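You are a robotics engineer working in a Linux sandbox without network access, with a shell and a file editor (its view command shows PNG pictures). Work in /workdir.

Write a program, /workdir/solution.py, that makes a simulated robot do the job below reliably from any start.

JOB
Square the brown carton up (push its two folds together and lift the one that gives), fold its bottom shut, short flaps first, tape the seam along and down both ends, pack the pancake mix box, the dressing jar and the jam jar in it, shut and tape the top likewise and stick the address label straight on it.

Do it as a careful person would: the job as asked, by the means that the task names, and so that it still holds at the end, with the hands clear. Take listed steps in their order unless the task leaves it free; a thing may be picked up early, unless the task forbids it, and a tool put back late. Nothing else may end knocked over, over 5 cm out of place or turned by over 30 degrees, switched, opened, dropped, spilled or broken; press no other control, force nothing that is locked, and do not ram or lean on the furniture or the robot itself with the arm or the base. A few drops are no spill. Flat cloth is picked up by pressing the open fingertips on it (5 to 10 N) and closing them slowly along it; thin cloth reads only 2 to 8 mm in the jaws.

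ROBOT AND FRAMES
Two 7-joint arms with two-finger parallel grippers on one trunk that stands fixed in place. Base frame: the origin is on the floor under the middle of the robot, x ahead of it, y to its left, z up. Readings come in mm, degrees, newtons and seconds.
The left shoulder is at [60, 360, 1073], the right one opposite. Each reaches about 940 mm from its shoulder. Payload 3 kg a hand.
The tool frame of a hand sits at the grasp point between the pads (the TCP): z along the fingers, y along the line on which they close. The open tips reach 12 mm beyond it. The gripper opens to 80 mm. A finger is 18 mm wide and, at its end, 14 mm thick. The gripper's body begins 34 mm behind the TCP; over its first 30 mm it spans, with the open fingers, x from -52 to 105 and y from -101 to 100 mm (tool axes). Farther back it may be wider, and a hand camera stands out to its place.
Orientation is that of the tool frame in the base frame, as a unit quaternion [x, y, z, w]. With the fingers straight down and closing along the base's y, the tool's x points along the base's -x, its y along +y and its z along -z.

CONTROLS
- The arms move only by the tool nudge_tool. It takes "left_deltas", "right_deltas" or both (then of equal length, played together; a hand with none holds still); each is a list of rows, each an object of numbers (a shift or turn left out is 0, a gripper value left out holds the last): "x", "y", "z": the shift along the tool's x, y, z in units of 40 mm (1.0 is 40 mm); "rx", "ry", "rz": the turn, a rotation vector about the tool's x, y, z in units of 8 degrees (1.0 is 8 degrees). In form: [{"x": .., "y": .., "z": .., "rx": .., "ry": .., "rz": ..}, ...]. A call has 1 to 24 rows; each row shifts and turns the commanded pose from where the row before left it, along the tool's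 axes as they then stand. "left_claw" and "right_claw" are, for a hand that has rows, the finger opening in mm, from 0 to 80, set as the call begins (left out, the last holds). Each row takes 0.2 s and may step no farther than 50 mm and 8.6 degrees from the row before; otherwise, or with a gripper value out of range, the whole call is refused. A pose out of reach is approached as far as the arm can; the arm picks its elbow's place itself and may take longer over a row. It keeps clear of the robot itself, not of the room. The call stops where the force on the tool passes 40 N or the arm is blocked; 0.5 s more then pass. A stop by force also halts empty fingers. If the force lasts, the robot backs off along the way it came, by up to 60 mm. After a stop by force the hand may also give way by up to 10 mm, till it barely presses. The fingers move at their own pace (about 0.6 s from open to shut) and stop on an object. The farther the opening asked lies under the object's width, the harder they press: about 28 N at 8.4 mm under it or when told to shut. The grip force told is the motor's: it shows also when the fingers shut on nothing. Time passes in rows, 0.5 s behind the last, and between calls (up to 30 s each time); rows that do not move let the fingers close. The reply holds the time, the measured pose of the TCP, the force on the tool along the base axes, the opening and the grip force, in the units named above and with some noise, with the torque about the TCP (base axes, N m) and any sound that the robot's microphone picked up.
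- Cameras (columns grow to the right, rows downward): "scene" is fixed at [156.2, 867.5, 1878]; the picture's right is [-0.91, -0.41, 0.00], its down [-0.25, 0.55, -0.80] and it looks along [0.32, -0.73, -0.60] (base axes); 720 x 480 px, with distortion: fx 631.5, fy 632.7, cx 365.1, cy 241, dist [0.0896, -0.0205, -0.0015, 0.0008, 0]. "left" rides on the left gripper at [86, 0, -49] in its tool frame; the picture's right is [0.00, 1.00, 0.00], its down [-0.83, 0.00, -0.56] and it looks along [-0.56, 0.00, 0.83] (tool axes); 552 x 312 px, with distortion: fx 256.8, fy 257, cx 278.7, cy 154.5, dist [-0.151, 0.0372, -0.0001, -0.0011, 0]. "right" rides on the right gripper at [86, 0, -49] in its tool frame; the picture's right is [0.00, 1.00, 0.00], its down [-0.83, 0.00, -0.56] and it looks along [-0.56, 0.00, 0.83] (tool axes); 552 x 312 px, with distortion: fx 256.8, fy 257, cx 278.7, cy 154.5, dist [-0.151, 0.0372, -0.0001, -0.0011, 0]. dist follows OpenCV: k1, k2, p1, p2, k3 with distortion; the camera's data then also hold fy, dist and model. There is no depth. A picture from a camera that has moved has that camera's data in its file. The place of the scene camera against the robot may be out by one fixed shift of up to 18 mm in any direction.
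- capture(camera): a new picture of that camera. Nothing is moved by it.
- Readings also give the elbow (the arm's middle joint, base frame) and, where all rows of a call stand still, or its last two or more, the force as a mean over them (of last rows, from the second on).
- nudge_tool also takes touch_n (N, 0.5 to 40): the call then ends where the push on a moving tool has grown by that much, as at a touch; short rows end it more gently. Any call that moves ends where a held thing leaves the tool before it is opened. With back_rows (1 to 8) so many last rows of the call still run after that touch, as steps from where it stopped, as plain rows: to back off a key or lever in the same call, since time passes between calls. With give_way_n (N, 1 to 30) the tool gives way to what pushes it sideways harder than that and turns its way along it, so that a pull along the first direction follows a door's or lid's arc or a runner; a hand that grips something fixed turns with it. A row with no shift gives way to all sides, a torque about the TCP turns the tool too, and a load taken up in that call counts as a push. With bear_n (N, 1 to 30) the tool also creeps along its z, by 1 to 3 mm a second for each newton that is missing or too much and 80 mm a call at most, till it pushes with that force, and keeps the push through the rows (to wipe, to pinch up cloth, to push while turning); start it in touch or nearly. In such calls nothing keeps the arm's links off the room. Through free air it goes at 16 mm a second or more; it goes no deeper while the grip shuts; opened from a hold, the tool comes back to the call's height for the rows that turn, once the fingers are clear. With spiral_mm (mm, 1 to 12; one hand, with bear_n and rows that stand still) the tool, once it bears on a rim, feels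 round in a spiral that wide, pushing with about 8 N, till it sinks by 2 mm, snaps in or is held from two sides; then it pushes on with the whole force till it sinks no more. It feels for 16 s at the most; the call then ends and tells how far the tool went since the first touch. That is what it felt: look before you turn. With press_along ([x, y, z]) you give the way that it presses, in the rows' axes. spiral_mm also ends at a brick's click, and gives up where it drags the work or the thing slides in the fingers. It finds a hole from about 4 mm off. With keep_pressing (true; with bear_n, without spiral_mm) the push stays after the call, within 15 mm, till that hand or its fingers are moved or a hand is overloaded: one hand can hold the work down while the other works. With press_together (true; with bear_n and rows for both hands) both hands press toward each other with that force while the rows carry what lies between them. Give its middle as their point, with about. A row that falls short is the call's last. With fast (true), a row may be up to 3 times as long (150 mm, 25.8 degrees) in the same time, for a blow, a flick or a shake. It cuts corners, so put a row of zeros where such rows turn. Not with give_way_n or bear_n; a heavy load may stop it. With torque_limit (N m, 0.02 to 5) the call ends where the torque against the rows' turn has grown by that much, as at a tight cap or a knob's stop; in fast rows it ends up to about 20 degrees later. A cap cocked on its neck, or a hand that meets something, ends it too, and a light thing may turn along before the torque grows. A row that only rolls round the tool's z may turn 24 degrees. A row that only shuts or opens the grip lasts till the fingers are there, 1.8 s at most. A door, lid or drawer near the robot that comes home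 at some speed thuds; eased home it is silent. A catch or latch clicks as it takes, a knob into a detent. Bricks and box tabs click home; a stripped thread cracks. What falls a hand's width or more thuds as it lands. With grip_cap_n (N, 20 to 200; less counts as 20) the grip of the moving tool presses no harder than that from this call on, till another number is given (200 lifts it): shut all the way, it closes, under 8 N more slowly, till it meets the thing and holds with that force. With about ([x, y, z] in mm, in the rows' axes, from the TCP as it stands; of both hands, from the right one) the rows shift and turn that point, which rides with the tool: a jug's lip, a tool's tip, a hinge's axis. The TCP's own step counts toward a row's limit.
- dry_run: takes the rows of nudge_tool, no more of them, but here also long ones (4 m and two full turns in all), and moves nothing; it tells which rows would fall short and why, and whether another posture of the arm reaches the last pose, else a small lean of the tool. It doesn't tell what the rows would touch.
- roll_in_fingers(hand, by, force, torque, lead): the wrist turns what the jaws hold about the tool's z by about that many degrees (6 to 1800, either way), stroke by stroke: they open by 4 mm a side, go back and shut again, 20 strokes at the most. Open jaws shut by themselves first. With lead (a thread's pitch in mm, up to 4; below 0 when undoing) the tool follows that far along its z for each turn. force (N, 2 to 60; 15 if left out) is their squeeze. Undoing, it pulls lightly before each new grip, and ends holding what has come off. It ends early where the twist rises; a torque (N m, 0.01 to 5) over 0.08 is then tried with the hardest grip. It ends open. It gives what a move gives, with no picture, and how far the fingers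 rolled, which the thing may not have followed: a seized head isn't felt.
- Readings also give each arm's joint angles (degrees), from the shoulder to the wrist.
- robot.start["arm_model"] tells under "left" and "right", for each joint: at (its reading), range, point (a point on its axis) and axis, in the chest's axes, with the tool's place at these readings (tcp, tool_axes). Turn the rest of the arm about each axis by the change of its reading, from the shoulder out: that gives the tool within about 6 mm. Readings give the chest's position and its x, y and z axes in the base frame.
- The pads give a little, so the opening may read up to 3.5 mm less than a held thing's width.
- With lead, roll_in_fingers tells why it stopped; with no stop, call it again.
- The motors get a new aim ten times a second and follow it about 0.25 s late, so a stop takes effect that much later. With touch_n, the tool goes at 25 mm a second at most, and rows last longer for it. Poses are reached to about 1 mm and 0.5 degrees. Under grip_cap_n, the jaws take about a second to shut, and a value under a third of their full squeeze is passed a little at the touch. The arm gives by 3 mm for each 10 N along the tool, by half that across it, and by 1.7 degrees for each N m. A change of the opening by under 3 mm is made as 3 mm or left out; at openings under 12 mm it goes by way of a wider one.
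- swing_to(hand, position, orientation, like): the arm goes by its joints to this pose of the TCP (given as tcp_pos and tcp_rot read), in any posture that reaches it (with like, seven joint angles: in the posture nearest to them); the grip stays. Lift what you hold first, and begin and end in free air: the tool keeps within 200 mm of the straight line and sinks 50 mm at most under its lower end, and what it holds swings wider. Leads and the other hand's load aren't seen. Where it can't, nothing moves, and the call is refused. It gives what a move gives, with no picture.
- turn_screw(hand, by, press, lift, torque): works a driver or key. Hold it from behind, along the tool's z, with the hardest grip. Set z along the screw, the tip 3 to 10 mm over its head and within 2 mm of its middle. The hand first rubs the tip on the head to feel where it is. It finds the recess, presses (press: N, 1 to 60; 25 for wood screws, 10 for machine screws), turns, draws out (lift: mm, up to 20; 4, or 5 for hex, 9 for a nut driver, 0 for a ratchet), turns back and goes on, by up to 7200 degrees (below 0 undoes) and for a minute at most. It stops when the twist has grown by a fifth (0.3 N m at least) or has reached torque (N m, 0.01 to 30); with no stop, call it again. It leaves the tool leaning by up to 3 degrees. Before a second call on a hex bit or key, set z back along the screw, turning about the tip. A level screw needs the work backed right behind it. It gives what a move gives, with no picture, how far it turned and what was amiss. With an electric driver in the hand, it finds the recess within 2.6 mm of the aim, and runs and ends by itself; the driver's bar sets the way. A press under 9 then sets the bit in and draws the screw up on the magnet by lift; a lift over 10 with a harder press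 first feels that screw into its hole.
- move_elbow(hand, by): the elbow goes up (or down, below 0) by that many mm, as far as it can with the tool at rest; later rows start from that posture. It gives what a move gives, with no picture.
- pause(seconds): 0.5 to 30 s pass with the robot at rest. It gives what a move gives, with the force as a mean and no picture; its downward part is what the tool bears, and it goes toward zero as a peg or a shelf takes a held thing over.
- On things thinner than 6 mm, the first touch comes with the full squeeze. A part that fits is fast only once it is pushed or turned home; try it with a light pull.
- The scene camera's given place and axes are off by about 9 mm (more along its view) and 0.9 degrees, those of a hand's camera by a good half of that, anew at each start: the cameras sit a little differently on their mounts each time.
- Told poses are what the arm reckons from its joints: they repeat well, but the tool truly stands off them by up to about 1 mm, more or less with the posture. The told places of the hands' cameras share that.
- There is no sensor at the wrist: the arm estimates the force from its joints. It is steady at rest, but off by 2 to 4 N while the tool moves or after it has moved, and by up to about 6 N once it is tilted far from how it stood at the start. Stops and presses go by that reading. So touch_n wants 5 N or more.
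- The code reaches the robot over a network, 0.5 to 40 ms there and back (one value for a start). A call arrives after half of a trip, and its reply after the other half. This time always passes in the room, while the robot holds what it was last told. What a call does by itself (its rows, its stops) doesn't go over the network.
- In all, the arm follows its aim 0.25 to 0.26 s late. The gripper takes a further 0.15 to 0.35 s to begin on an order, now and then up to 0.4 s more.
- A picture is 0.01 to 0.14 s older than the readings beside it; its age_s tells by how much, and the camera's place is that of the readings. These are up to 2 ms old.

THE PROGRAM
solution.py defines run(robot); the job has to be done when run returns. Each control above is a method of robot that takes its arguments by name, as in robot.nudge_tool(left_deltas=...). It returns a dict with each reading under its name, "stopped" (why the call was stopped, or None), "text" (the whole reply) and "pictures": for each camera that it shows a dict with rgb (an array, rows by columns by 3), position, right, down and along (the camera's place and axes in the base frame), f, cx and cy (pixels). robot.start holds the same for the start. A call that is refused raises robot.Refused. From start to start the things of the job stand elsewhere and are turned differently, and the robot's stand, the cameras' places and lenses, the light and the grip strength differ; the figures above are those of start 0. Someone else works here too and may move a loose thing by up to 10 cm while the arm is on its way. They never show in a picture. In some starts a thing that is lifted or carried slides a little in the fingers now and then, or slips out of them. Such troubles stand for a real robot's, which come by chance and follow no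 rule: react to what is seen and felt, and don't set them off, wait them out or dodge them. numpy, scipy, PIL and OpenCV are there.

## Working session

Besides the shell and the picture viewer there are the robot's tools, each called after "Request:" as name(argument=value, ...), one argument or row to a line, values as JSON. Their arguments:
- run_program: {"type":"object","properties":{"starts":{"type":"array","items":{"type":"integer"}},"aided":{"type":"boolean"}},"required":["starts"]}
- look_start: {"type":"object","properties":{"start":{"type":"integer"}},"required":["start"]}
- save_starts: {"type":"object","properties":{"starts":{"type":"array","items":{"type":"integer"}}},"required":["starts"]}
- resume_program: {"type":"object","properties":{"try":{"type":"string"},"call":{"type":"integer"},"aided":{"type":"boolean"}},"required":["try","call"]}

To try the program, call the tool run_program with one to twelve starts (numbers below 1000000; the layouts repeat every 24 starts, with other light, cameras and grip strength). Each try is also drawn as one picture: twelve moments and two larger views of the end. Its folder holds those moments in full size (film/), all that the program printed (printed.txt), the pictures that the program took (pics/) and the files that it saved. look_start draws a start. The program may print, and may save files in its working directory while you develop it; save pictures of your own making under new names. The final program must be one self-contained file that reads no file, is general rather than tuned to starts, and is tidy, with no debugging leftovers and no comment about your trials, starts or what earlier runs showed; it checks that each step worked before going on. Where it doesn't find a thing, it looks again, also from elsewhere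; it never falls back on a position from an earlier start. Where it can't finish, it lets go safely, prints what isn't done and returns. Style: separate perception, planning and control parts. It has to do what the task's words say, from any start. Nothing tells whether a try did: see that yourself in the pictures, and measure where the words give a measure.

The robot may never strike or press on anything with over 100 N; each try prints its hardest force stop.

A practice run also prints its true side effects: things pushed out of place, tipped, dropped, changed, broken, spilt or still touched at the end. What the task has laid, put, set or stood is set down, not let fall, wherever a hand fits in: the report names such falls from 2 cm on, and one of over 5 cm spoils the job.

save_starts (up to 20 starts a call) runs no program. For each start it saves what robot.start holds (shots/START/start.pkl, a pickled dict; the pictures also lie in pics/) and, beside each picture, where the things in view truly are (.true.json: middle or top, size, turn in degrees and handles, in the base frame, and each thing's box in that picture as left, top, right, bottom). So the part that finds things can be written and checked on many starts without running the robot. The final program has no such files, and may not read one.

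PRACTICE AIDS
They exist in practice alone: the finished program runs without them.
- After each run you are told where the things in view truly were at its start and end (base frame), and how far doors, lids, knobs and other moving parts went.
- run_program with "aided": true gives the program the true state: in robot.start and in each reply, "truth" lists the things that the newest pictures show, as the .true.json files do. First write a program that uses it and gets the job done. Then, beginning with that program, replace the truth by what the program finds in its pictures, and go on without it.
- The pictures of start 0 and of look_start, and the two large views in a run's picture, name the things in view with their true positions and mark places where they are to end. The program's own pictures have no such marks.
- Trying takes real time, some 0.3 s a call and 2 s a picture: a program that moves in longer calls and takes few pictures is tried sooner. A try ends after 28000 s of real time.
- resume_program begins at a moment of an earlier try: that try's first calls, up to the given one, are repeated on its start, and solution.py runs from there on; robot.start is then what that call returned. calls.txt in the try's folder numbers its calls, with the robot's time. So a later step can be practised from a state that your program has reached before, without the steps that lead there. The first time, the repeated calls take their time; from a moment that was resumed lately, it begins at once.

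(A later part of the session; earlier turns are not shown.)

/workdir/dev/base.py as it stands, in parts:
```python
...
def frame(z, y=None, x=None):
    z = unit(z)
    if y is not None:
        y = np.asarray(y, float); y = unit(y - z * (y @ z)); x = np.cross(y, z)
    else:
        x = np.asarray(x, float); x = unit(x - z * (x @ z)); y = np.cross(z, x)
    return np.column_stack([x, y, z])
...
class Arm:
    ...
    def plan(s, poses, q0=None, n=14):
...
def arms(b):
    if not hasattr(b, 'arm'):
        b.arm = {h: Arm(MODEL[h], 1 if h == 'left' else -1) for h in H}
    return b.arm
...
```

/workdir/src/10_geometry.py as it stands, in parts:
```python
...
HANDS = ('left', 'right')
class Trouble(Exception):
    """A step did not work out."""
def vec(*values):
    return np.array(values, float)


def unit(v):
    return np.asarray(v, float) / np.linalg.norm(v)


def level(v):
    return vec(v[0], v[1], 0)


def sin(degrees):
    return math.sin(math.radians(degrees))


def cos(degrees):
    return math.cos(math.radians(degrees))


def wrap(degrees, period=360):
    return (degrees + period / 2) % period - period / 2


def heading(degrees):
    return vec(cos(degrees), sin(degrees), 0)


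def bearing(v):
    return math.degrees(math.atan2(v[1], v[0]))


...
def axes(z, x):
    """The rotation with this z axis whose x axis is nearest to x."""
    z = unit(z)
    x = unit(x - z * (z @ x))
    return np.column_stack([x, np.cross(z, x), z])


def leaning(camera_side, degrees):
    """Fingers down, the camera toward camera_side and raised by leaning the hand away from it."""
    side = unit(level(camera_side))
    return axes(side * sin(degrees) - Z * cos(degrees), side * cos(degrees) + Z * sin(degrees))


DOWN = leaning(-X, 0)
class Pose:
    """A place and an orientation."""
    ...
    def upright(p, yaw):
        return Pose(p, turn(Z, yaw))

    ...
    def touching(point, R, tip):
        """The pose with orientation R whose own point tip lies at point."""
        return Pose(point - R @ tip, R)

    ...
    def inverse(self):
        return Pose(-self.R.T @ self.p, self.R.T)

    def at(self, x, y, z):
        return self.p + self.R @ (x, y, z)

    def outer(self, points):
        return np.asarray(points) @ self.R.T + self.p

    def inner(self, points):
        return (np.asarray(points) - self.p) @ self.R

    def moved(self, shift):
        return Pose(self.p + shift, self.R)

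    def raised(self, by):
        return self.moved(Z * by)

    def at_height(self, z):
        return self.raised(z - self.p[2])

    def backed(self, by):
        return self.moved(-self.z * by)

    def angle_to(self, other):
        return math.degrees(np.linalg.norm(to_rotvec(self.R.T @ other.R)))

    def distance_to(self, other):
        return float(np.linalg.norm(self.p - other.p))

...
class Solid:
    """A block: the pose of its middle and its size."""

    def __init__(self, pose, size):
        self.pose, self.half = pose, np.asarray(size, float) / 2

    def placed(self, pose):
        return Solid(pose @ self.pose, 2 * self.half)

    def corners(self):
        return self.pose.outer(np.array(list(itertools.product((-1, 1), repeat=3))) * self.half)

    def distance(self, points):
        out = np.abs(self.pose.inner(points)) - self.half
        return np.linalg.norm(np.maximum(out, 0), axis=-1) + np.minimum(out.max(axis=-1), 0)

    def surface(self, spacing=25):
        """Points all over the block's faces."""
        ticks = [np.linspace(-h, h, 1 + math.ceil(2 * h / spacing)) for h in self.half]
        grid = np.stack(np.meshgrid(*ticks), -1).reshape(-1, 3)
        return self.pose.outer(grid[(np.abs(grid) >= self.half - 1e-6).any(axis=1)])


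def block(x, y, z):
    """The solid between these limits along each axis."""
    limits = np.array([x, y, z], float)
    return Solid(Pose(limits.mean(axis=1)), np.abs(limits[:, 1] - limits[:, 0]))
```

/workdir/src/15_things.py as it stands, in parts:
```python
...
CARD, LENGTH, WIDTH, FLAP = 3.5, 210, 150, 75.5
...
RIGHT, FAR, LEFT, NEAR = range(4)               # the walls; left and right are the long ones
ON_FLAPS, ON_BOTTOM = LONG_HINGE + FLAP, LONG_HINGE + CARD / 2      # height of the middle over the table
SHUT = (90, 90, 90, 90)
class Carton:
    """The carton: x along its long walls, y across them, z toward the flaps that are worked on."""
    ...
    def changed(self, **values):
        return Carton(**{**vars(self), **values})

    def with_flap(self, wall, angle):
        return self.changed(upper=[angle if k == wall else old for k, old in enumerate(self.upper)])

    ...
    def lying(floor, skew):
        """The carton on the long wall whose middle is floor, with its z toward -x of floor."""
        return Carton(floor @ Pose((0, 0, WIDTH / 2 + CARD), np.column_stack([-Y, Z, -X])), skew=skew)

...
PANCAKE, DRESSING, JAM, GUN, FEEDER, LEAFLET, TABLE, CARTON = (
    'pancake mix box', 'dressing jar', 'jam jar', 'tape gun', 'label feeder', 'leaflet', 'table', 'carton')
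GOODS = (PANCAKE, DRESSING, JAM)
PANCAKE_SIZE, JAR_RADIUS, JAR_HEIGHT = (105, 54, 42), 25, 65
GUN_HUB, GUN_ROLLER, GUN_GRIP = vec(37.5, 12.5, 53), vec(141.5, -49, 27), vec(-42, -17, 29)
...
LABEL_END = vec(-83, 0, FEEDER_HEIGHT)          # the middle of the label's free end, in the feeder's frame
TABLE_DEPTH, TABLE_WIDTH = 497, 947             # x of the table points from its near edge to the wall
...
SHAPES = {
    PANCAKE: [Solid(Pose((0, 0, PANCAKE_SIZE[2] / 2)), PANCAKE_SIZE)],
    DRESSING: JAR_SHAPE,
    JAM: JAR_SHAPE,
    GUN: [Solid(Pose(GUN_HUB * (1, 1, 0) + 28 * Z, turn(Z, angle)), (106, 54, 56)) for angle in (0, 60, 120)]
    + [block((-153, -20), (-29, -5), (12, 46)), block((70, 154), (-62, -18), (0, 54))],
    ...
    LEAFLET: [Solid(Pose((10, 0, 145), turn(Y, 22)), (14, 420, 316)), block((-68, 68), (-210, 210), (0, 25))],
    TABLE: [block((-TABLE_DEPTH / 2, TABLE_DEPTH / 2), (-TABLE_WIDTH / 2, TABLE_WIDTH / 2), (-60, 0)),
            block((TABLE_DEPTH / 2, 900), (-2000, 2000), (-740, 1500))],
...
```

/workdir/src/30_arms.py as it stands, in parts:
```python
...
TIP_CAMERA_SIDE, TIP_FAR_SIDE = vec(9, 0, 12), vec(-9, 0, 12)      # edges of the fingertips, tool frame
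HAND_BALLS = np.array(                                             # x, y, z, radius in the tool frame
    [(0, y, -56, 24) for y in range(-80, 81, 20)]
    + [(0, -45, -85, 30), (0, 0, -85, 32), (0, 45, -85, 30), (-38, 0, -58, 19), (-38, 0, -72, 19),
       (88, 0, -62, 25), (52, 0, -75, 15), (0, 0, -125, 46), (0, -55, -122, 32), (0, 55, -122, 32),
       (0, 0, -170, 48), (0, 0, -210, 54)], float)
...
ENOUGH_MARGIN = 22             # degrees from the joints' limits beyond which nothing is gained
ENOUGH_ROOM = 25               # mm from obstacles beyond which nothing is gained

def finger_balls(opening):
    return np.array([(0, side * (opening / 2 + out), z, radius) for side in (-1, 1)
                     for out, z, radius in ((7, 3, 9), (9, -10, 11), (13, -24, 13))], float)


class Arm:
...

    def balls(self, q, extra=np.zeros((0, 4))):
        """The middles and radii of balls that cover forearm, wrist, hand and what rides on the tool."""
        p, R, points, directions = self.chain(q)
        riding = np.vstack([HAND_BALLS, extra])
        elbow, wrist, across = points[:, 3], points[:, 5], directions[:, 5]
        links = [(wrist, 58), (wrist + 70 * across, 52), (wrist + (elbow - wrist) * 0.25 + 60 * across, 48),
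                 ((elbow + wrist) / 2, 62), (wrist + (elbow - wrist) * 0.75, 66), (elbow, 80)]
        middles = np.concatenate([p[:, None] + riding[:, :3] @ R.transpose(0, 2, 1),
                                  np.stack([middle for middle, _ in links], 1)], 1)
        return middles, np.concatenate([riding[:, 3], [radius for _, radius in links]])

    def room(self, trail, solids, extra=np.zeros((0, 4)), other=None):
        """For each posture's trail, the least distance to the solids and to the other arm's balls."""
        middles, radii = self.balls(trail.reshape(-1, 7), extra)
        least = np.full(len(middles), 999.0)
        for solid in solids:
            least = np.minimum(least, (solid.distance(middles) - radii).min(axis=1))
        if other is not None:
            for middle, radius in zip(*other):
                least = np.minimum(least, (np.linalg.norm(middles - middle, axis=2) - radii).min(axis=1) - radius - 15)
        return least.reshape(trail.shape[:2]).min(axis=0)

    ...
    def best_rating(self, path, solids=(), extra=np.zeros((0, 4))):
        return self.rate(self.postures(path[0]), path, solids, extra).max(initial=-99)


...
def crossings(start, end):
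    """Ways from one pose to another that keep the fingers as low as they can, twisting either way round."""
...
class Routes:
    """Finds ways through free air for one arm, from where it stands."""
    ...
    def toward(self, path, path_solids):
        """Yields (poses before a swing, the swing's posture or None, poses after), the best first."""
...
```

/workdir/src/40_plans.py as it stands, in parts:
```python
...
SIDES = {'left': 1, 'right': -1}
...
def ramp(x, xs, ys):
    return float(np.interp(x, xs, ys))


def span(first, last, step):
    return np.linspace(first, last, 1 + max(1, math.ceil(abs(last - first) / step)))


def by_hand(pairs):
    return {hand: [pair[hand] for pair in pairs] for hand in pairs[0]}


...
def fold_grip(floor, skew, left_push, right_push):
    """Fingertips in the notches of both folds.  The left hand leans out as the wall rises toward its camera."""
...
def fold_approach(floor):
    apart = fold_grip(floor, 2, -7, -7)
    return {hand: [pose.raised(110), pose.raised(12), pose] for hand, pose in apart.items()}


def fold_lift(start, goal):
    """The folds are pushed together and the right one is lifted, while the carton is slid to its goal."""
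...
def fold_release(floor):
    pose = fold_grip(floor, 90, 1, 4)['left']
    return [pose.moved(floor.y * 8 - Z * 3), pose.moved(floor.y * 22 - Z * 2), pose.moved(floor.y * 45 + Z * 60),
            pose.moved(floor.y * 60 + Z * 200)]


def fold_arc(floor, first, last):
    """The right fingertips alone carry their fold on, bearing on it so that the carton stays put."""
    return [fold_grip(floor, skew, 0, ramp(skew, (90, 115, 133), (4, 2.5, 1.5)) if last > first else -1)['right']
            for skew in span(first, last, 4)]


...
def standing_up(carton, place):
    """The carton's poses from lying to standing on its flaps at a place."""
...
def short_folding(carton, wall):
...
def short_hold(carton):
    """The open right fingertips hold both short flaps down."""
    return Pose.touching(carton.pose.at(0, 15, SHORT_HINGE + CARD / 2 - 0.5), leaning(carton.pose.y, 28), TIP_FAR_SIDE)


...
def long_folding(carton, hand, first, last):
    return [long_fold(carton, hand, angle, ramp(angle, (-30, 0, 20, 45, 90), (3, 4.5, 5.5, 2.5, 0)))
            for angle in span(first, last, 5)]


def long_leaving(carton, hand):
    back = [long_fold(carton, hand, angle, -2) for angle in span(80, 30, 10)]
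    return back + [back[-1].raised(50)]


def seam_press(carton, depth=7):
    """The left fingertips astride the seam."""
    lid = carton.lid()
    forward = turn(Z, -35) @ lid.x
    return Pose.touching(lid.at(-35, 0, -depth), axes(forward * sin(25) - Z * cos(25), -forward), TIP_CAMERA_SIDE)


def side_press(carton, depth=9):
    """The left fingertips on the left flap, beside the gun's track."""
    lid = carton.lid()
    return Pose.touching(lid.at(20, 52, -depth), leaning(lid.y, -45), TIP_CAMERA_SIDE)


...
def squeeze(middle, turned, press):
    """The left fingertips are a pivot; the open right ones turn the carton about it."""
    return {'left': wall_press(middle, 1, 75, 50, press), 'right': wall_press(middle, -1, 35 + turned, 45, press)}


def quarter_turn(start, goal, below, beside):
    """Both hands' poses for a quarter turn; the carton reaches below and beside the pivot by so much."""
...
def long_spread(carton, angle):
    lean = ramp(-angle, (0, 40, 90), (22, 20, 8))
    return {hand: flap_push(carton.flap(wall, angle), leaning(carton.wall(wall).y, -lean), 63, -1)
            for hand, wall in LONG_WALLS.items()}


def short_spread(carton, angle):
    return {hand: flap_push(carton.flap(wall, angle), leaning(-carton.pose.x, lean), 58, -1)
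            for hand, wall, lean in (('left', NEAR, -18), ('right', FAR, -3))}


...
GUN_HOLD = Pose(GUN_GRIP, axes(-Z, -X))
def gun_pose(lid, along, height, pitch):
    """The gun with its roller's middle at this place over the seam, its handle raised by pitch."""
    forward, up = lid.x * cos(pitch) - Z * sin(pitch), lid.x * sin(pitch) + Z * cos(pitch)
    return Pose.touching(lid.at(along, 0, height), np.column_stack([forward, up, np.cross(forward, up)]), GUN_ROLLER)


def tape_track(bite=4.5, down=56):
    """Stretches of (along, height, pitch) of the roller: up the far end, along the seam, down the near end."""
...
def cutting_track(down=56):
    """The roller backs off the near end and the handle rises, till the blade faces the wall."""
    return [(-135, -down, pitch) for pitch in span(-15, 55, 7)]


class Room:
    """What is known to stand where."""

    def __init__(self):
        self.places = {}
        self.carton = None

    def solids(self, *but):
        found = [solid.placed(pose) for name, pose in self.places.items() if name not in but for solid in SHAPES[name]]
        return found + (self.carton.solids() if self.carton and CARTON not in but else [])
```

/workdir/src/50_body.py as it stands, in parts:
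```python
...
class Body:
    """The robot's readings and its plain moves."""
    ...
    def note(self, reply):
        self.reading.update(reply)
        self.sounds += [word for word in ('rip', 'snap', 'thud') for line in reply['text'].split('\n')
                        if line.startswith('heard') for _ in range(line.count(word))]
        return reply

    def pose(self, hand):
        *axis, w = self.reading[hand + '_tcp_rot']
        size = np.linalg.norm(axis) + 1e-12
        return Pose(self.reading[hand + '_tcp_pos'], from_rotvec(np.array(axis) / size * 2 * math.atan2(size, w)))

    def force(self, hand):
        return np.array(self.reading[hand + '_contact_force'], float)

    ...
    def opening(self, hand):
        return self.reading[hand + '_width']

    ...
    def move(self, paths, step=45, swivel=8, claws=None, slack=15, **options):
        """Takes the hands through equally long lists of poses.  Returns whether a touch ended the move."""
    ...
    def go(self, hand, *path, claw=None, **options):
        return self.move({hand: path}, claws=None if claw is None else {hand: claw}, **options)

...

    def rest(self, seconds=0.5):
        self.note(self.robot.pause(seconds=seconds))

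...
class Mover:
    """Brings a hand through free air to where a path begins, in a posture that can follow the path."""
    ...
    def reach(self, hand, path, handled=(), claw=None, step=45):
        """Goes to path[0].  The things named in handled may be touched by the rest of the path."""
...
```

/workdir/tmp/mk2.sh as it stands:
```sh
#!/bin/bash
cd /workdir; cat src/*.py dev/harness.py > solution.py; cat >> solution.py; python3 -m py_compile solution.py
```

```bash
cd /workdir; python3 - <<'E'
import re
def sub(f,a,b,n=1):
    s=open(f).read(); assert a in s,(f,a); open(f,'w').write(s.replace(a,b,n))
sub('src/10_geometry.py','''    """A block: the pose of its middle and its size."""

    def __init__(self, pose, size):
        self.pose, self.half = pose, np.asarray(size, float) / 2

    def placed(self, pose):
        return Solid(pose @ self.pose, 2 * self.half)
''','''    """A block: the pose of its middle and its size.  Fingers and loads may come close to a support."""

    def __init__(self, pose, size, support=False):
        self.pose, self.half, self.support = pose, np.asarray(size, float) / 2, support

    def placed(self, pose):
        return Solid(pose @ self.pose, 2 * self.half, self.support)
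''')
sub('src/10_geometry.py','''def block(x, y, z):
    """The solid between these limits along each axis."""
    limits = np.array([x, y, z], float)
    return Solid(Pose(limits.mean(axis=1)), np.abs(limits[:, 1] - limits[:, 0]))
''','''def block(x, y, z, support=False):
    """The solid between these limits along each axis."""
    limits = np.array([x, y, z], float)
    return Solid(Pose(limits.mean(axis=1)), np.abs(limits[:, 1] - limits[:, 0]), support)


def clearance(points, solids, radii=0):
    """The least distance from balls to solids, along the last axis of the balls."""
    least = np.full(np.shape(points)[:-2], 999.0)
    for solid in solids:
        least = np.minimum(least, (solid.distance(points) - radii).min(axis=-1))
    return least
''')
sub('src/15_things.py',"(-TABLE_WIDTH / 2, TABLE_WIDTH / 2), (-60, 0)),","(-TABLE_WIDTH / 2, TABLE_WIDTH / 2), (-60, 0), support=True),")
sub('src/30_arms.py','''        middles = np.concatenate([p[:, None] + riding[:, :3] @ R.transpose(0, 2, 1),
                                  np.stack([middle for middle, _ in links], 1)], 1)
        return middles, np.concatenate([riding[:, 3], [radius for _, radius in links]])
''','''        middles = np.concatenate([np.stack([middle for middle, _ in links], 1),
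                                  p[:, None] + riding[:, :3] @ R.transpose(0, 2, 1)], 1)
        return middles, np.concatenate([[radius for _, radius in links], riding[:, 3]])
''')
sub('src/30_arms.py','''        least = np.full(len(middles), 999.0)
        for solid in solids:
            least = np.minimum(least, (solid.distance(middles) - radii).min(axis=1))
''','''        own = len(radii) - len(extra)
        least = np.minimum(clearance(middles, [solid for solid in solids if not solid.support], radii),
                           clearance(middles[:, :own], [solid for solid in solids if solid.support], radii[:own]))
''')
sub('src/40_plans.py','''    apart = fold_grip(floor, 2, -7, -7)''','''    apart = fold_grip(floor, 2, -7, -7)''')
sub('src/40_plans.py','''class Room:''','''# ---- labelling

def label_hold(frame, point, pitch, camera):
    """A hand that points along the frame's x and down by pitch, closing in the upright plane."""
    return Pose(point, axes(frame.x * cos(pitch) - Z * sin(pitch), camera * frame.y))


def label_peeling(feeder, camera):
    pinch = label_hold(feeder, feeder.outer(LABEL_END + (6, 0, 13)), 30, camera)
    lifts = ((0, 10), (8, 30), (25, 60), (45, 90), (50, 130))
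    return [pinch.backed(45), pinch], [pinch.moved(feeder.x * ahead + Z * up) for ahead, up in lifts]


# ---- taking things

def good_grasp(name, place, camera_side, lean):
    """The fingertips on the top of a good, which leaves the hand as high above it as can be."""
    height = PANCAKE_SIZE[2] + 2 if name == PANCAKE else JAR_HEIGHT + 1
    return Pose(place.at(0, 0, height), leaning(camera_side, lean))


def hub_press(gun, shoulder, camera, depth):
    """The fingertips on the near half of the gun's roll, leaning as much as the reach asks for."""
    hub = gun.outer(GUN_HUB)
    outward = level(hub - shoulder)
    lean = ramp(np.linalg.norm(outward), (800, 880, 910), (12, 30, 42))
    return Pose.touching(hub - unit(outward) * 20 - Z * depth, leaning(camera * outward, camera * lean),
                         TIP_FAR_SIDE if camera > 0 else TIP_CAMERA_SIDE)


def flat_press(floor, depth):
    """The open fingertips on the middle of the flat carton."""
    return Pose.touching(floor.at(0, -WIDTH / 2, 12 - depth), leaning(-floor.x, 0), 12 * Z)


def riding(pose, places):
    """The poses of a hand that goes with a thing through these places; it has this pose at the first."""
    hold = places[0].inverse() @ pose
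    return [place @ hold for place in places]


def load_balls(name, hold):
    """Small balls all over a thing that is held; hold is the tool's pose in the thing's frame."""
    points = hold.inner(np.vstack([solid.surface(55) for solid in SHAPES[name]]))
    return np.column_stack([points, np.full(len(points), 4.0)])


# ---- looking

CAMERA_PLACE, CAMERA_SLANT = vec(86, 0, -49), 34


def viewpoint(target, azimuth, slant, distance):
    """The hand's pose whose camera looks at a target along azimuth, slanting so far from straight down."""
    sight = heading(azimuth) * sin(slant) - Z * cos(slant)
    return Pose.touching(target - sight * distance, leaning(-heading(azimuth), CAMERA_SLANT - slant), CAMERA_PLACE)


class Room:''')
E
cat > src/45_choices.py <<'E'
# =============================================================================================
# Planning: where to work and how to take things
# =============================================================================================

BEST_SITE = vec(655, -215, 0)          # where both hands reach all of the carton best
FOLD_OFFSET = (-20, -110, 0)           # where the carton is squared up, from there
PARKS = {'left': Pose((400, 230, 1100), DOWN), 'right': Pose((430, -520, 1100), DOWN)}
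UPRIGHT_REACH = 790                    # from the shoulder, with the fingers straight down
SLOTS = {PANCAKE: 0, DRESSING: 62, JAM: -62}      # along the carton


def between(first, last, count=8):
    return [first.toward(last, share) for share in np.linspace(0, 1, count + 1)]


def hand_room(poses, solids, opening=0):
    balls = np.vstack([HAND_BALLS, finger_balls(opening)])
    return float(clearance(np.vstack([pose.outer(balls[:, :3]) for pose in poses]), solids, np.tile(balls[:, 3], len(poses))))


class Planner:
    """Chooses places and grasps that suit the room and the arms."""

    def __init__(self, arms, room):
        self.arms, self.room = arms, room

    def on_table(self, points):
        """How far inside the table's edges the outermost of these points is."""
        inside = vec(TABLE_DEPTH, TABLE_WIDTH) / 2 - np.abs(self.room.places[TABLE].inner(points)[..., :2])
        return float(inside.min())

    def out_from(self, hand, point):
        return level(point - self.arms[hand].shoulder)

    def best(self, paths, *handled, hand='right', opening=0):
        """The path that the arm can follow best."""
        solids, best = self.room.solids(*handled), (0, None)
        for path in paths:
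            rating = self.arms[hand].best_rating(path, solids, finger_balls(opening))
            if rating > best[0]:
                best = rating, path
            if rating >= Routes.GOOD + 4:
                break
        if best[1] is None:
            raise Trouble('the %s hand cannot reach there' % hand)
        return best[1]

    # ---- the places of the carton

    def site(self):
        """Where the carton is to stand: as near the best place as the table allows."""
        table = self.room.places[TABLE]
        corners = block((-LENGTH / 2, LENGTH / 2), (-WIDTH / 2, WIDTH / 2), (0, 0)).corners()
        site = Pose(BEST_SITE).at_height(table.p[2])
        return site.moved(table.x * max(0, 5 - TABLE_DEPTH / 2 - table.inner(site.outer(corners))[:, 0].min()))

    def fold_goal(self):
        site = self.site()
        goal = site @ Pose(FOLD_OFFSET)
        return goal.moved(self.room.places[TABLE].x * max(0, 10 - self.on_table(goal.outer([(-40, -105, 0), (-40, 105, 0)]))))

    def fold_room(self, floor):
        """How much room the hands have at the folds of the flat carton; below 0 it cannot be squared there."""
        poses = fold_grip(floor, 2, -7, -7)
        fixed = [solid for solid in self.room.solids(CARTON, *GOODS) if not solid.support]
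        return min(hand_room(poses.values(), fixed, 30) - 5,
                   830 - np.linalg.norm(self.out_from('left', poses['left'].p)),
                   self.on_table(floor.outer([(0, -LENGTH / 2, 0), (0, LENGTH / 2, 0)])) - 25,
                   25 - abs(floor.yaw))

    def fold_start(self):
        """Where to slide the flat carton so that both hands get at its folds."""
        now, goal = self.room.carton.floor(), self.fold_goal()
        fixed = self.room.solids(CARTON, TABLE, *GOODS)
        outline = now.inner(np.vstack([solid.surface(60) for solid in self.room.carton.solids()]))
        places = [Pose.upright(goal.at(ahead, aside, 0), yaw) for ahead in range(-30, 91, 15) for aside in range(50, 231, 15)
                  for yaw in np.clip(now.yaw + vec(0, -10, 10, -20), -15, 15)]
        places.sort(key=lambda place: 2 * (place.p - goal.p) @ goal.y + place.distance_to(now) + 3 * place.angle_to(now))
        least = min(5, clearance(now.outer(outline), fixed) - 1)
        for place in places:
            if self.fold_room(place) >= 12 and all(clearance(pose.outer(outline), fixed) >= least for pose in between(now, place)):
                return place
        raise Trouble('there is no room to square the carton up')

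    def working_space(self, flat=None):
        """What has to be free of goods; flat is where the flat carton is slid."""
        space = [block((-190, 170), (-400, 185), (0, 100)).placed(self.site())]
        if flat is not None:
            space += [block((-135, 135), (-255, 115), (0, 100)).placed(pose) for pose in between(self.room.carton.floor(), flat, 3)]
            space.append(block((-125, 125), (0, 200), (0, 100)).placed(flat))
        return space

    # ---- the goods

    def gap(self, name, place, solids):
        return float(clearance(np.vstack([solid.placed(place).surface(30) for solid in SHAPES[name]]), solids))

    def spare_places(self, name, space):
        """Free places for a good outside the working space, the nearest first."""
        table, now = self.room.places[TABLE], self.room.places[name]
        others = self.room.solids(name, TABLE)
        places = [Pose.upright(table.at(x, y, 0), yaw) for x in np.arange(-TABLE_DEPTH / 2, TABLE_DEPTH / 2, 12)
                  for y in np.arange(0, TABLE_WIDTH / 2, 12) for yaw in ([now.yaw, table.yaw] if name == PANCAKE else [0])]
        places.sort(key=lambda place: place.distance_to(now) + abs(wrap(place.yaw - now.yaw, 180)))
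        for place in places:
            if (np.linalg.norm(self.out_from('right', place.p)) < UPRIGHT_REACH + 30 and clearance([place.p + 10 * Z], space) > 28
                    and self.on_table(SHAPES[name][0].placed(place).corners()) > 10
                    and self.gap(name, place, space) > 5 and self.gap(name, place, others) > 25):
                yield Pose.upright(place.p, now.yaw + wrap(place.yaw - now.yaw, 180))

    def grasps(self, name, leans):
        """Grasps of a good as it stands, with their leans."""
        place = self.room.places[name]
        inward = bearing(-self.out_from('right', place.p))
        sides = ([place.yaw, place.yaw + 180] if name == PANCAKE else [inward + by for by in (0, -30, 30, -60, 60, -90, 90)])
        sides.sort(key=lambda side: abs(wrap(side - inward)))
        others = [solid for solid in self.room.solids(name) if not solid.support]
        found = [(good_grasp(name, place, heading(side), lean), lean) for lean in leans for side in sides]
        return [(grasp, lean) for grasp, lean in found if hand_room([grasp, grasp.raised(30)], others, 76) > 0]

    def shifting(self, name, space):
        """The path that sets a good aside: above it, on it, lifted, carried, set down."""
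        now = self.room.places[name]
        others = self.room.solids(name, TABLE)

        def paths():
            for place in itertools.islice(self.spare_places(name, space), 0, 40, 5):
                free = all(self.gap(name, pose.raised(14), others) > 8 for pose in between(now, place))
                height = 14 if free else JAR_HEIGHT + 15
                for grasp, _ in self.grasps(name, (0,) if name == PANCAKE else (-10, -28)):
                    yield [grasp.raised(90)] + riding(grasp, [now, now.raised(height), place.raised(height), place])
        return self.best(paths(), name, opening=70)

    def packing(self, name):
        """The path that puts a good in the open carton, lowered as far as the hand fits in."""
        box = self.room.carton.pose
        slot = box @ Pose((SLOTS[name], 0, 2 * CARD - ON_BOTTOM))
        sides = [box.y, -box.y] if name == PANCAKE else [-box.x * np.sign(SLOTS[name])]
        clear = box.at(0, 0, ON_FLAPS + 12)[2] + (PANCAKE_SIZE[2] if name == PANCAKE else JAR_HEIGHT)

        def paths():
            for grasp, lean in self.grasps(name, (10,) if name == PANCAKE else (-14,)):
                for side in sides:
                    put = good_grasp(name, slot.moved(-side * (8 if name == PANCAKE else 0)), side, lean)
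                    for crossing in crossings(grasp.at_height(clear), put.at_height(clear)):
                        yield [grasp.raised(90), grasp] + crossing + [put]
        return self.best(paths(), name, CARTON, opening=70)

    # ---- the tape gun

    def grip_room(self, gun):
        """How much room the hand has at the gun's handle; below 0 it cannot take the gun there."""
        grip = gun @ GUN_HOLD
        fixed = [solid for solid in self.room.solids(GUN) if not solid.support]
        return min(hand_room([grip, grip.raised(60)], fixed, 50) - 2, UPRIGHT_REACH + 15 - np.linalg.norm(self.out_from('right', grip.p)))

    def gun_slide(self, goal):
        """The places through which the gun slides to a goal without meeting anything, or None."""
        now, others = self.room.places[GUN], self.room.solids(GUN, TABLE)
        outline = np.vstack([solid.surface(40) for solid in SHAPES[GUN]])
        least = min(10, *(clearance(place.outer(outline), others) - 2 for place in (now, goal)))
        middle, across = now.toward(goal, 0.5), np.cross(Z, unit(goal.p - now.p + 1e-6 * X))
        for bend in (0, -20, 20, -40, 40):
            way = between(now, middle.moved(across * bend), 4)[:-1] + between(middle.moved(across * bend), goal, 4)
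            if clearance(np.vstack([place.outer(outline) for place in way]), others) >= least:
                return way
        return None

    def gun_fetching(self):
        """The gun's slide to the nearest place where its handle can be taken."""
        now, others = self.room.places[GUN], self.room.solids(GUN, TABLE)
        hub = Pose(GUN_HUB * (1, 1, 0))
        places = [(now @ hub).moved(vec(ahead, aside, 0)) @ Pose.upright((0, 0, 0), yaw) @ hub.inverse()
                  for ahead in range(-220, 1, 12) for aside in range(-36, 220, 12) for yaw in (0, -10, 10, -20, 20, 30)]
        places.sort(key=lambda place: place.distance_to(now) + 3 * place.angle_to(now))
        for room in (14, 8, 3):
            for place in places:
                if (np.linalg.norm(self.out_from('right', place.outer(GUN_GRIP))) < UPRIGHT_REACH + 15 - room
                        and self.grip_room(place) >= room and self.gap(GUN, place, others) >= room):
                    way = self.gun_slide(place)
                    if way:
                        return way
        raise Trouble('there is no room to take the tape gun')

    def gun_dragging(self, way):
        """The hand's path for a slide of the gun: above it, touching it, then pressed on it all the way."""
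        shoulder = self.arms['right'].shoulder
        far = max((way[0], way[-1]), key=lambda place: np.linalg.norm(self.out_from('right', place.outer(GUN_HUB))))

        def paths():
            for camera in (-1, 1):
                path = riding(hub_press(far, shoulder, camera, 7), [far] + way)[1:]
                yield [path[0].raised(70), path[0].raised(11)] + path + [path[-1].raised(50)]
        return self.best(paths(), GUN, opening=44)


E
python3 - <<'E'
s=open('/workdir/src/40_plans.py').read()
a=s.index('class Room:'); room=s[a:]; open('/workdir/src/40_plans.py','w').write(s[:a])
open('/workdir/src/15_things.py','a').write('\n'+room)
E
cat > src/60_job.py <<'E'
# =============================================================================================
# Control: the job
# =============================================================================================

def expect(condition, complaint):
    if not condition:
        raise Trouble(complaint)


class Job:
    """The steps of the job.  Each looks first, acts, and checks what came of it."""

    def __init__(self, robot, eyes=None):
        self.body = Body(robot)
        self.room = Room()
        self.mover = Mover(self.body, self.room)
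        self.planner = Planner(self.mover.arms, self.room)
        self.eyes = eyes or Eyes(self.room)
        self.gun_home = None
        self.packed = []

    # ---- looking

    def picture(self, hand='right'):
        return self.body.picture(hand)

    def views(self, target, distance, slant=20):
        """Pictures of a target from one place after another."""
        azimuth = bearing(self.planner.out_from('right', target))
        for aside, slanting, farther in ((0, 0, 0), (-40, 10, 0), (35, 10, 0), (0, 15, 130)):
            try:
                self.mover.reach('right', [viewpoint(target, azimuth + aside, slant + slanting, distance + farther)], claw=80)
            except Trouble:
                continue
            yield self.picture()

    def find(self, name):
        for view in self.views(self.room.places[name].p + 50 * Z, 290, 28):
            if self.eyes.locate(name, view):
                return self.room.places[name]
        raise Trouble('the %s is not to be seen' % name)

    def inspect(self, expected=None):
        """Looks at the carton, which should be as expected."""
        self.room.carton = expected or self.room.carton
        self.park('left')
        carton = self.room.carton
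        top = max(solid.corners()[:, 2].max() for solid in carton.solids())
        middle = np.mean([carton.wall(k).p for k in range(4)], axis=0)
        for view in self.views(vec(*middle[:2], top - 30), 330):
            if self.eyes.inspect(view):
                return self.room.carton
        raise Trouble('the carton is not to be seen')

    def park(self, hand):
        if self.body.aim[hand].distance_to(PARKS[hand]) > 60:
            self.mover.reach(hand, [PARKS[hand]])

    def approach(self, name, plan, claw):
        """Goes to the start of the path that plan makes for a thing, till the thing is seen to be still there."""
        self.find(name)
        for _ in range(4):
            path, before = plan(), self.room.places[name]
            self.mover.reach('right', path, (name, CARTON), claw)
            if not self.eyes.locate(name, self.picture()):
                self.find(name)
            elif self.room.places[name].distance_to(before) < 12 and self.room.places[name].angle_to(before) < 10:
                return path, self.room.places[name] @ before.inverse()
        raise Trouble('the %s does not stay where it was seen' % name)

    def survey(self):
        self.park('left')
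        views = []
        for target, azimuth in (((720, -540, 740), -25), ((760, -280, 740), 5), ((700, -20, 740), 40)):
            self.mover.reach('right', [viewpoint(vec(*target), azimuth, 35, 480)])
            views.append(self.picture())
        expect(self.eyes.survey(views), 'not all things are to be seen')

    # ---- the goods

    def carry(self, name, plan):
        """Takes a good and sets it down at the end of the path that plan makes."""
        body = self.body
        path, change = self.approach(name, plan, 76)
        grasp, width = change @ path[1], PANCAKE_SIZE[1] if name == PANCAKE else 2 * JAR_RADIUS
        body.go('right', grasp.raised(25), step=20)
        expect(not body.go('right', grasp, step=5, touch_n=10), 'the fingers met something beside the %s' % name)
        expect(abs(body.grip('right', width - 12) - width) < 5, 'the %s is not in the fingers' % name)
        hold = self.room.places.pop(name).inverse() @ grasp
        body.go('right', grasp.raised(12), step=5)
        body.go('right', *path[2:-1], step=25, swivel=6)
        expect(abs(body.opening('right') - width) < 5, 'the %s has slipped out of the fingers' % name)
        body.go('right', path[-1].at_height(min(path[-2].p[2], path[-1].p[2] + 30)), step=20)
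        body.go('right', path[-1].raised(-1), step=2, touch_n=10)
        self.room.places[name] = (body.pose('right') @ hold.inverse()).at_height((path[-1] @ hold.inverse()).p[2])
        body.grip('right', width + 14)
        body.go('right', body.aim['right'].at_height(max(path[-2].p[2] - 30, path[-1].p[2] + 60)), step=25)

    def clear(self, space):
        """Sets aside the goods that stand in the way or too far off to be packed."""
        for name in sorted(set(GOODS) - set(self.packed), key=lambda name: -self.room.places[name].p[1]):
            place = self.room.places[name]
            if self.planner.gap(name, place, space) < 0 or np.linalg.norm(self.planner.out_from('right', place.p)) > UPRIGHT_REACH + 45:
                self.carry(name, lambda: self.planner.shifting(name, space))

    def pack(self):
        for name in GOODS:
            if name not in self.packed:
                self.inspect()
                self.carry(name, lambda: self.planner.packing(name))
                self.packed.append(name)

    # ---- the carton

    def make_room(self):
        body, planner = self.body, self.planner
        for _ in range(4):
            floor = self.inspect().floor()
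            goal = floor if planner.fold_room(floor) >= 4 else planner.fold_start()
            self.clear(planner.working_space(goal))
            if goal is floor:
                return
            path = riding(flat_press(floor, 3), [floor, floor.toward(goal, 1.05)])
            self.mover.reach('right', [path[0].raised(60)] + path, (CARTON,), 80)
            body.go('right', path[0].raised(8), step=15)
            body.go('right', path[0], step=2)
            body.go('right', path[1], step=5, swivel=1)
            body.go('right', path[1].raised(60))
            self.room.carton = Carton.lying(goal, 2)
        raise Trouble('the flat carton does not slide')

    def square_up(self):
        body, start, goal = self.body, self.room.carton.floor(), self.planner.fold_goal()
        approach, lift = fold_approach(start), fold_lift(start, goal)
        after = {'left': fold_release(goal), 'right': fold_arc(goal, 90, 133)}
        for hand in ('right', 'left'):
            self.mover.reach(hand, approach[hand] + lift[hand] + after[hand], (CARTON,), 30)
        body.move({hand: path[1:2] for hand, path in approach.items()}, step=20)
        body.move({hand: path[2:] for hand, path in approach.items()}, step=4)
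        body.move({hand: path[:1] for hand, path in lift.items()}, step=2)
        expect(all(body.force(hand) @ start.y * SIDES[hand] > 5 for hand in HANDS), 'the fingers have missed the folds')
        body.move(lift, step=5, swivel=2)
        expect(body.force('right')[2] > 5, 'the fold has not come up')
        body.go('left', *after['left'][:2], step=3)
        body.go('left', *after['left'][2:])
        body.go('right', *after['right'], step=4)
        back = fold_arc(goal, 130, 80)
        body.go('right', *back, step=5)
        body.go('right', back[-1].moved(30 * Z - 20 * goal.y))
        expect(abs(self.inspect(Carton.lying(goal, 90)).skew - 90) < 10, 'the carton is not square')

    def stand_up(self):
        body, carton = self.body, self.room.carton
        poses = standing_up(carton, self.planner.site())
        paths = ([pinch.moved(carton.pose.z * 45)] + riding(pinch, [carton.pose] + poses)
                 for pinch in (flap_pinch(carton, yaw, camera) for yaw in (-20, -10) for camera in (1, -1)))
        path = self.planner.best(paths, CARTON, hand='left')
        self.park('right')
        self.mover.reach('left', path, (CARTON,), 30)
        body.go('left', path[1], step=8)
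        expect(1 < body.grip('left', 0) < 7, 'the flap is not in the fingers')
        body.go('left', *path[2:-1], step=15, swivel=4)
        body.go('left', path[-1], step=2)
        expect(body.opening('left') > 1, 'the carton has slipped out of the fingers')
        body.grip('left', 30)
        body.go('left', path[-1].raised(60))
        self.inspect(Carton(poses[-1].raised(1.5)))

    def press_along(self, hand, above, path, step=5):
        """Comes down on the first pose of a path and follows it."""
        self.body.go(hand, *above, step=10)
        self.body.go(hand, path[0], step=2)
        self.body.go(hand, *path[1:], step=step)

    def fold_shut(self):
        body, mover = self.body, self.mover
        for wall in (FAR, NEAR):
            above, fold, back = short_folding(self.room.carton, wall)
            mover.reach('right', above + fold + [short_hold(self.room.carton)], (CARTON,), 0)
            self.press_along('right', above, fold)
            body.go('right', *back, step=8)
            carton = self.inspect(self.room.carton.with_flap(wall, 55))
            expect(carton.upper[wall] > 35, 'a short flap has not folded')
        hold, first = short_hold(carton), carton.upper[LEFT]
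        mover.reach('right', [hold.raised(90), hold], (CARTON,), 80)
        body.go('right', hold.raised(55))
        body.go('right', hold, step=5)
        self.room.carton = carton.with_flap(FAR, 90).with_flap(NEAR, 90)
        fold = long_folding(carton, 'left', first, 45)
        mover.reach('left', [fold[0].raised(30)] + long_folding(carton, 'left', first, 90), (CARTON,), 0)
        self.press_along('left', [fold[0].raised(9)], fold)
        body.go('right', hold.backed(25), step=5)
        body.go('right', hold.backed(150))
        body.go('left', *long_folding(carton, 'left', 50, 90), step=5)
        body.go('left', *long_leaving(carton, 'left'), step=8)
        carton = self.inspect(self.room.carton.with_flap(LEFT, 50))
        expect(carton.upper[LEFT] > 30, 'a long flap has not folded')
        fold = long_folding(carton, 'right', carton.upper[RIGHT], 90)
        mover.reach('right', [fold[0].raised(40)] + fold, (CARTON,), 0)
        self.press_along('right', [fold[0].raised(9)], fold)
        body.go('right', *long_leaving(carton, 'right'), step=8)
        carton = self.inspect(carton.with_flap(RIGHT, 50))
        expect(min(carton.upper) > 30, 'a flap has not folded')

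    def turn_over(self):
        body, carton, site = self.body, self.inspect(), self.planner.site()
        self.clear(self.planner.working_space())
        end, nearer = LENGTH / 2 + CARD, 10
        halfway = site.moved(site.x * 15).raised(end)
        turns = [quarter_turn(carton.pose, halfway, ON_FLAPS, end),
                 quarter_turn(halfway.moved(-site.x * nearer), site.raised(ON_BOTTOM + nearer), end, ON_BOTTOM + nearer)]
        apart = squeeze(carton.pose, 0, -50)
        for hand, claw in (('right', 60), ('left', 0)):
            self.mover.reach(hand, [apart[hand].raised(110), apart[hand]] + turns[0][hand] + turns[1][hand], (CARTON,), claw)
        body.move(by_hand([apart]), step=25)
        for middle, goal, paths in zip((carton.pose, halfway.moved(-site.x * nearer)),
                                       (halfway, site.raised(ON_BOTTOM + nearer)), turns):
            body.move(by_hand([squeeze(middle, 0, -15), squeeze(middle, 0, -4)]), step=10, swivel=6)
            body.move(by_hand([squeeze(middle, 0, 4)]), step=2)
            expect((body.force('left') - body.force('right')) @ middle.y > 6, 'the fingers have missed the walls')
            body.move(paths, step=7, swivel=3)
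            body.move(by_hand([squeeze(goal, 90, -15)]), step=3)
            if goal is halfway:
                body.move(by_hand([squeeze(goal, turned, -15) for turned in span(90, 0, 15)]), step=10, swivel=6)
        body.move(by_hand([squeeze(goal.raised(25), 90, -40), squeeze(goal.raised(190), 90, -60)]))
        self.inspect(Carton(site.raised(ON_BOTTOM), lower=SHUT))

    def push_flaps(self, above, pairs, claw=50):
        """Both hands come down beside two opposite flaps and push them at once, so that the carton stays put."""
        paths = by_hand(pairs)
        for hand in ('right', 'left'):
            self.mover.reach(hand, [paths[hand][0].raised(above)] + paths[hand], (CARTON,), claw)
        self.body.move(paths, step=8)
        self.body.move({hand: [path[-1].raised(above)] for hand, path in paths.items()})

    def open_out(self):
        carton = self.room.carton
        self.push_flaps(50, [long_spread(carton, angle) for angle in np.r_[span(14, -130, 10), span(-120, -30, 15)]])
        carton = self.inspect(carton.with_flap(LEFT, -68).with_flap(RIGHT, -68))
        expect(max(carton.upper[LEFT], carton.upper[RIGHT]) < -55, 'the long flaps are not open wide')
        self.push_flaps(50, [short_spread(carton, angle) for angle in np.r_[span(12, -32, 8), span(-20, 0, 10)]])
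        self.inspect(carton.with_flap(FAR, -14).with_flap(NEAR, -14))

    # ---- taping

    def slide_gun(self, plan):
        body = self.body
        path, change = self.approach(GUN, lambda: self.planner.gun_dragging(plan()), 44)
        start = self.room.places[GUN]
        self.press_along('right', [change @ path[1]], [change @ path[2]] + path[3:-1], step=4)
        self.room.places[GUN] = path[-2] @ (change @ path[2]).inverse() @ start
        body.go('right', path[-1], step=15)
        return self.find(GUN)

    def take_gun(self):
        body, planner = self.body, self.planner
        gun = self.gun_home = self.find(GUN)
        for _ in range(4):
            if planner.grip_room(gun) >= 0:
                break
            gun = self.slide_gun(planner.gun_fetching)
        expect(planner.grip_room(gun) >= 0, 'the tape gun does not come within reach')
        self.approach(GUN, lambda: [(self.room.places[GUN] @ GUN_HOLD).raised(by) for by in (90, 0, 150)], 50)
        self.gun_stage = self.room.places[GUN]
        grip = self.gun_stage @ GUN_HOLD
        body.go('right', grip.raised(40), step=20)
        expect(not body.go('right', grip, step=5, touch_n=10), 'the fingers met something beside the handle')
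        expect(abs(body.grip('right', 0) - 22) < 4, 'the handle is not in the fingers')
        del self.room.places[GUN]
        self.mover.loads['right'] = load_balls(GUN, GUN_HOLD)
        body.go('right', grip.raised(15), step=5)
        body.go('right', grip.raised(100), step=20)

    def return_gun(self):
        body, grip = self.body, self.gun_stage @ GUN_HOLD
        self.mover.reach('right', [grip.raised(110), grip], step=25)
        body.go('right', grip.raised(10), step=15)
        body.go('right', grip.raised(-1), step=2)
        body.grip('right', 50)
        self.mover.loads['right'] = NO_LOAD
        self.room.places[GUN] = self.gun_stage
        body.go('right', grip.raised(90), step=20)
        gun = self.find(GUN)
        for _ in range(4):
            if gun.distance_to(self.gun_home) < 20 and gun.angle_to(self.gun_home) < 12:
                return
            gun = self.slide_gun(lambda: self.planner.gun_slide(self.gun_home) or between(self.room.places[GUN], self.gun_home))
        raise Trouble('the tape gun does not go back to its place')

    def tape(self):
        body, mover = self.body, self.mover
        carton = self.room.carton
        self.take_gun()
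        lid = carton.lid()
        far, top, near = ([gun_pose(lid, *stop) @ GUN_HOLD for stop in track] for track in tape_track())
        cut = [gun_pose(lid, *stop) @ GUN_HOLD for stop in cutting_track()]
        start = far[0].moved(lid.x * 18)
        mover.reach('left', [seam_press(carton).raised(90), seam_press(carton)], (CARTON,), 36)
        self.press_along('left', [seam_press(carton).raised(12)], [seam_press(carton)] * 2)
        self.room.carton = carton.changed(upper=SHUT)
        mover.reach('right', [start.moved(lid.x * 25 + Z * 90), start] + far + top + near + cut, (CARTON,), step=25)
        body.sounds.clear()
        self.press_along('right', [start, far[0].moved(lid.x * 8)], far, step=3)
        body.go('right', *top[:5], step=4)
        aside = side_press(carton)
        body.go('left', seam_press(carton).raised(15), step=5)
        body.go('left', seam_press(carton).raised(45).moved(lid.y * 40), aside.raised(35), claw=40)
        self.press_along('left', [aside.raised(14)], [aside] * 2)
        body.go('right', *top[5:], step=5, swivel=2)
        body.go('right', *near, step=3, swivel=3)
        stuck = body.sounds.count('rip')
        body.go('right', *cut, step=6, swivel=3)
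        for ahead in range(8, 22, 2):
            if 'snap' not in body.sounds:
                body.go('right', cut[-1].moved(lid.x * ahead), step=2)
        body.go('right', cut[-1].moved(-lid.x * 25), step=5)
        body.go('left', aside.moved(lid.y * 30 + Z * 60))
        self.park('left')
        print('rips', stuck, body.sounds)
        expect('snap' in body.sounds, 'the tape is not cut')
        self.return_gun()


E
python3 - <<'E'
def sub(f,a,b,n=1):
    s=open(f).read(); assert a in s,(f,a); open(f,'w').write(s.replace(a,b,n))
import os; os.chdir('/workdir')
s=open('src/30_arms.py').read().replace('np.zeros((0, 4))','NO_LOAD').replace("ENOUGH_ROOM = 25 ","NO_LOAD = np.zeros((0, 4))\nENOUGH_ROOM = 25 "); open('src/30_arms.py','w').write(s)
sub('src/50_body.py','np.zeros((0, 4))','NO_LOAD')
sub('src/50_body.py','''    def rest(self''','''    def picture(self, hand):
        return self.note(self.robot.capture(camera=hand))['pictures'][hand]

    def rest(self''')
E
grep -n "heard" runs/044_start11/printed.txt runs/042_start11/printed.txt | head -5; sed -n 1,60p dev/base.py | grep -n "heard" 
```

```text
runs/044_start11/printed.txt:5:  TEXT ['heard: snap']
runs/042_start11/printed.txt:3:  TEXT ['heard: rip']
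runs/042_start11/printed.txt:5:  TEXT ['heard: rip']
runs/042_start11/printed.txt:8:  TEXT ['heard: rip']
```

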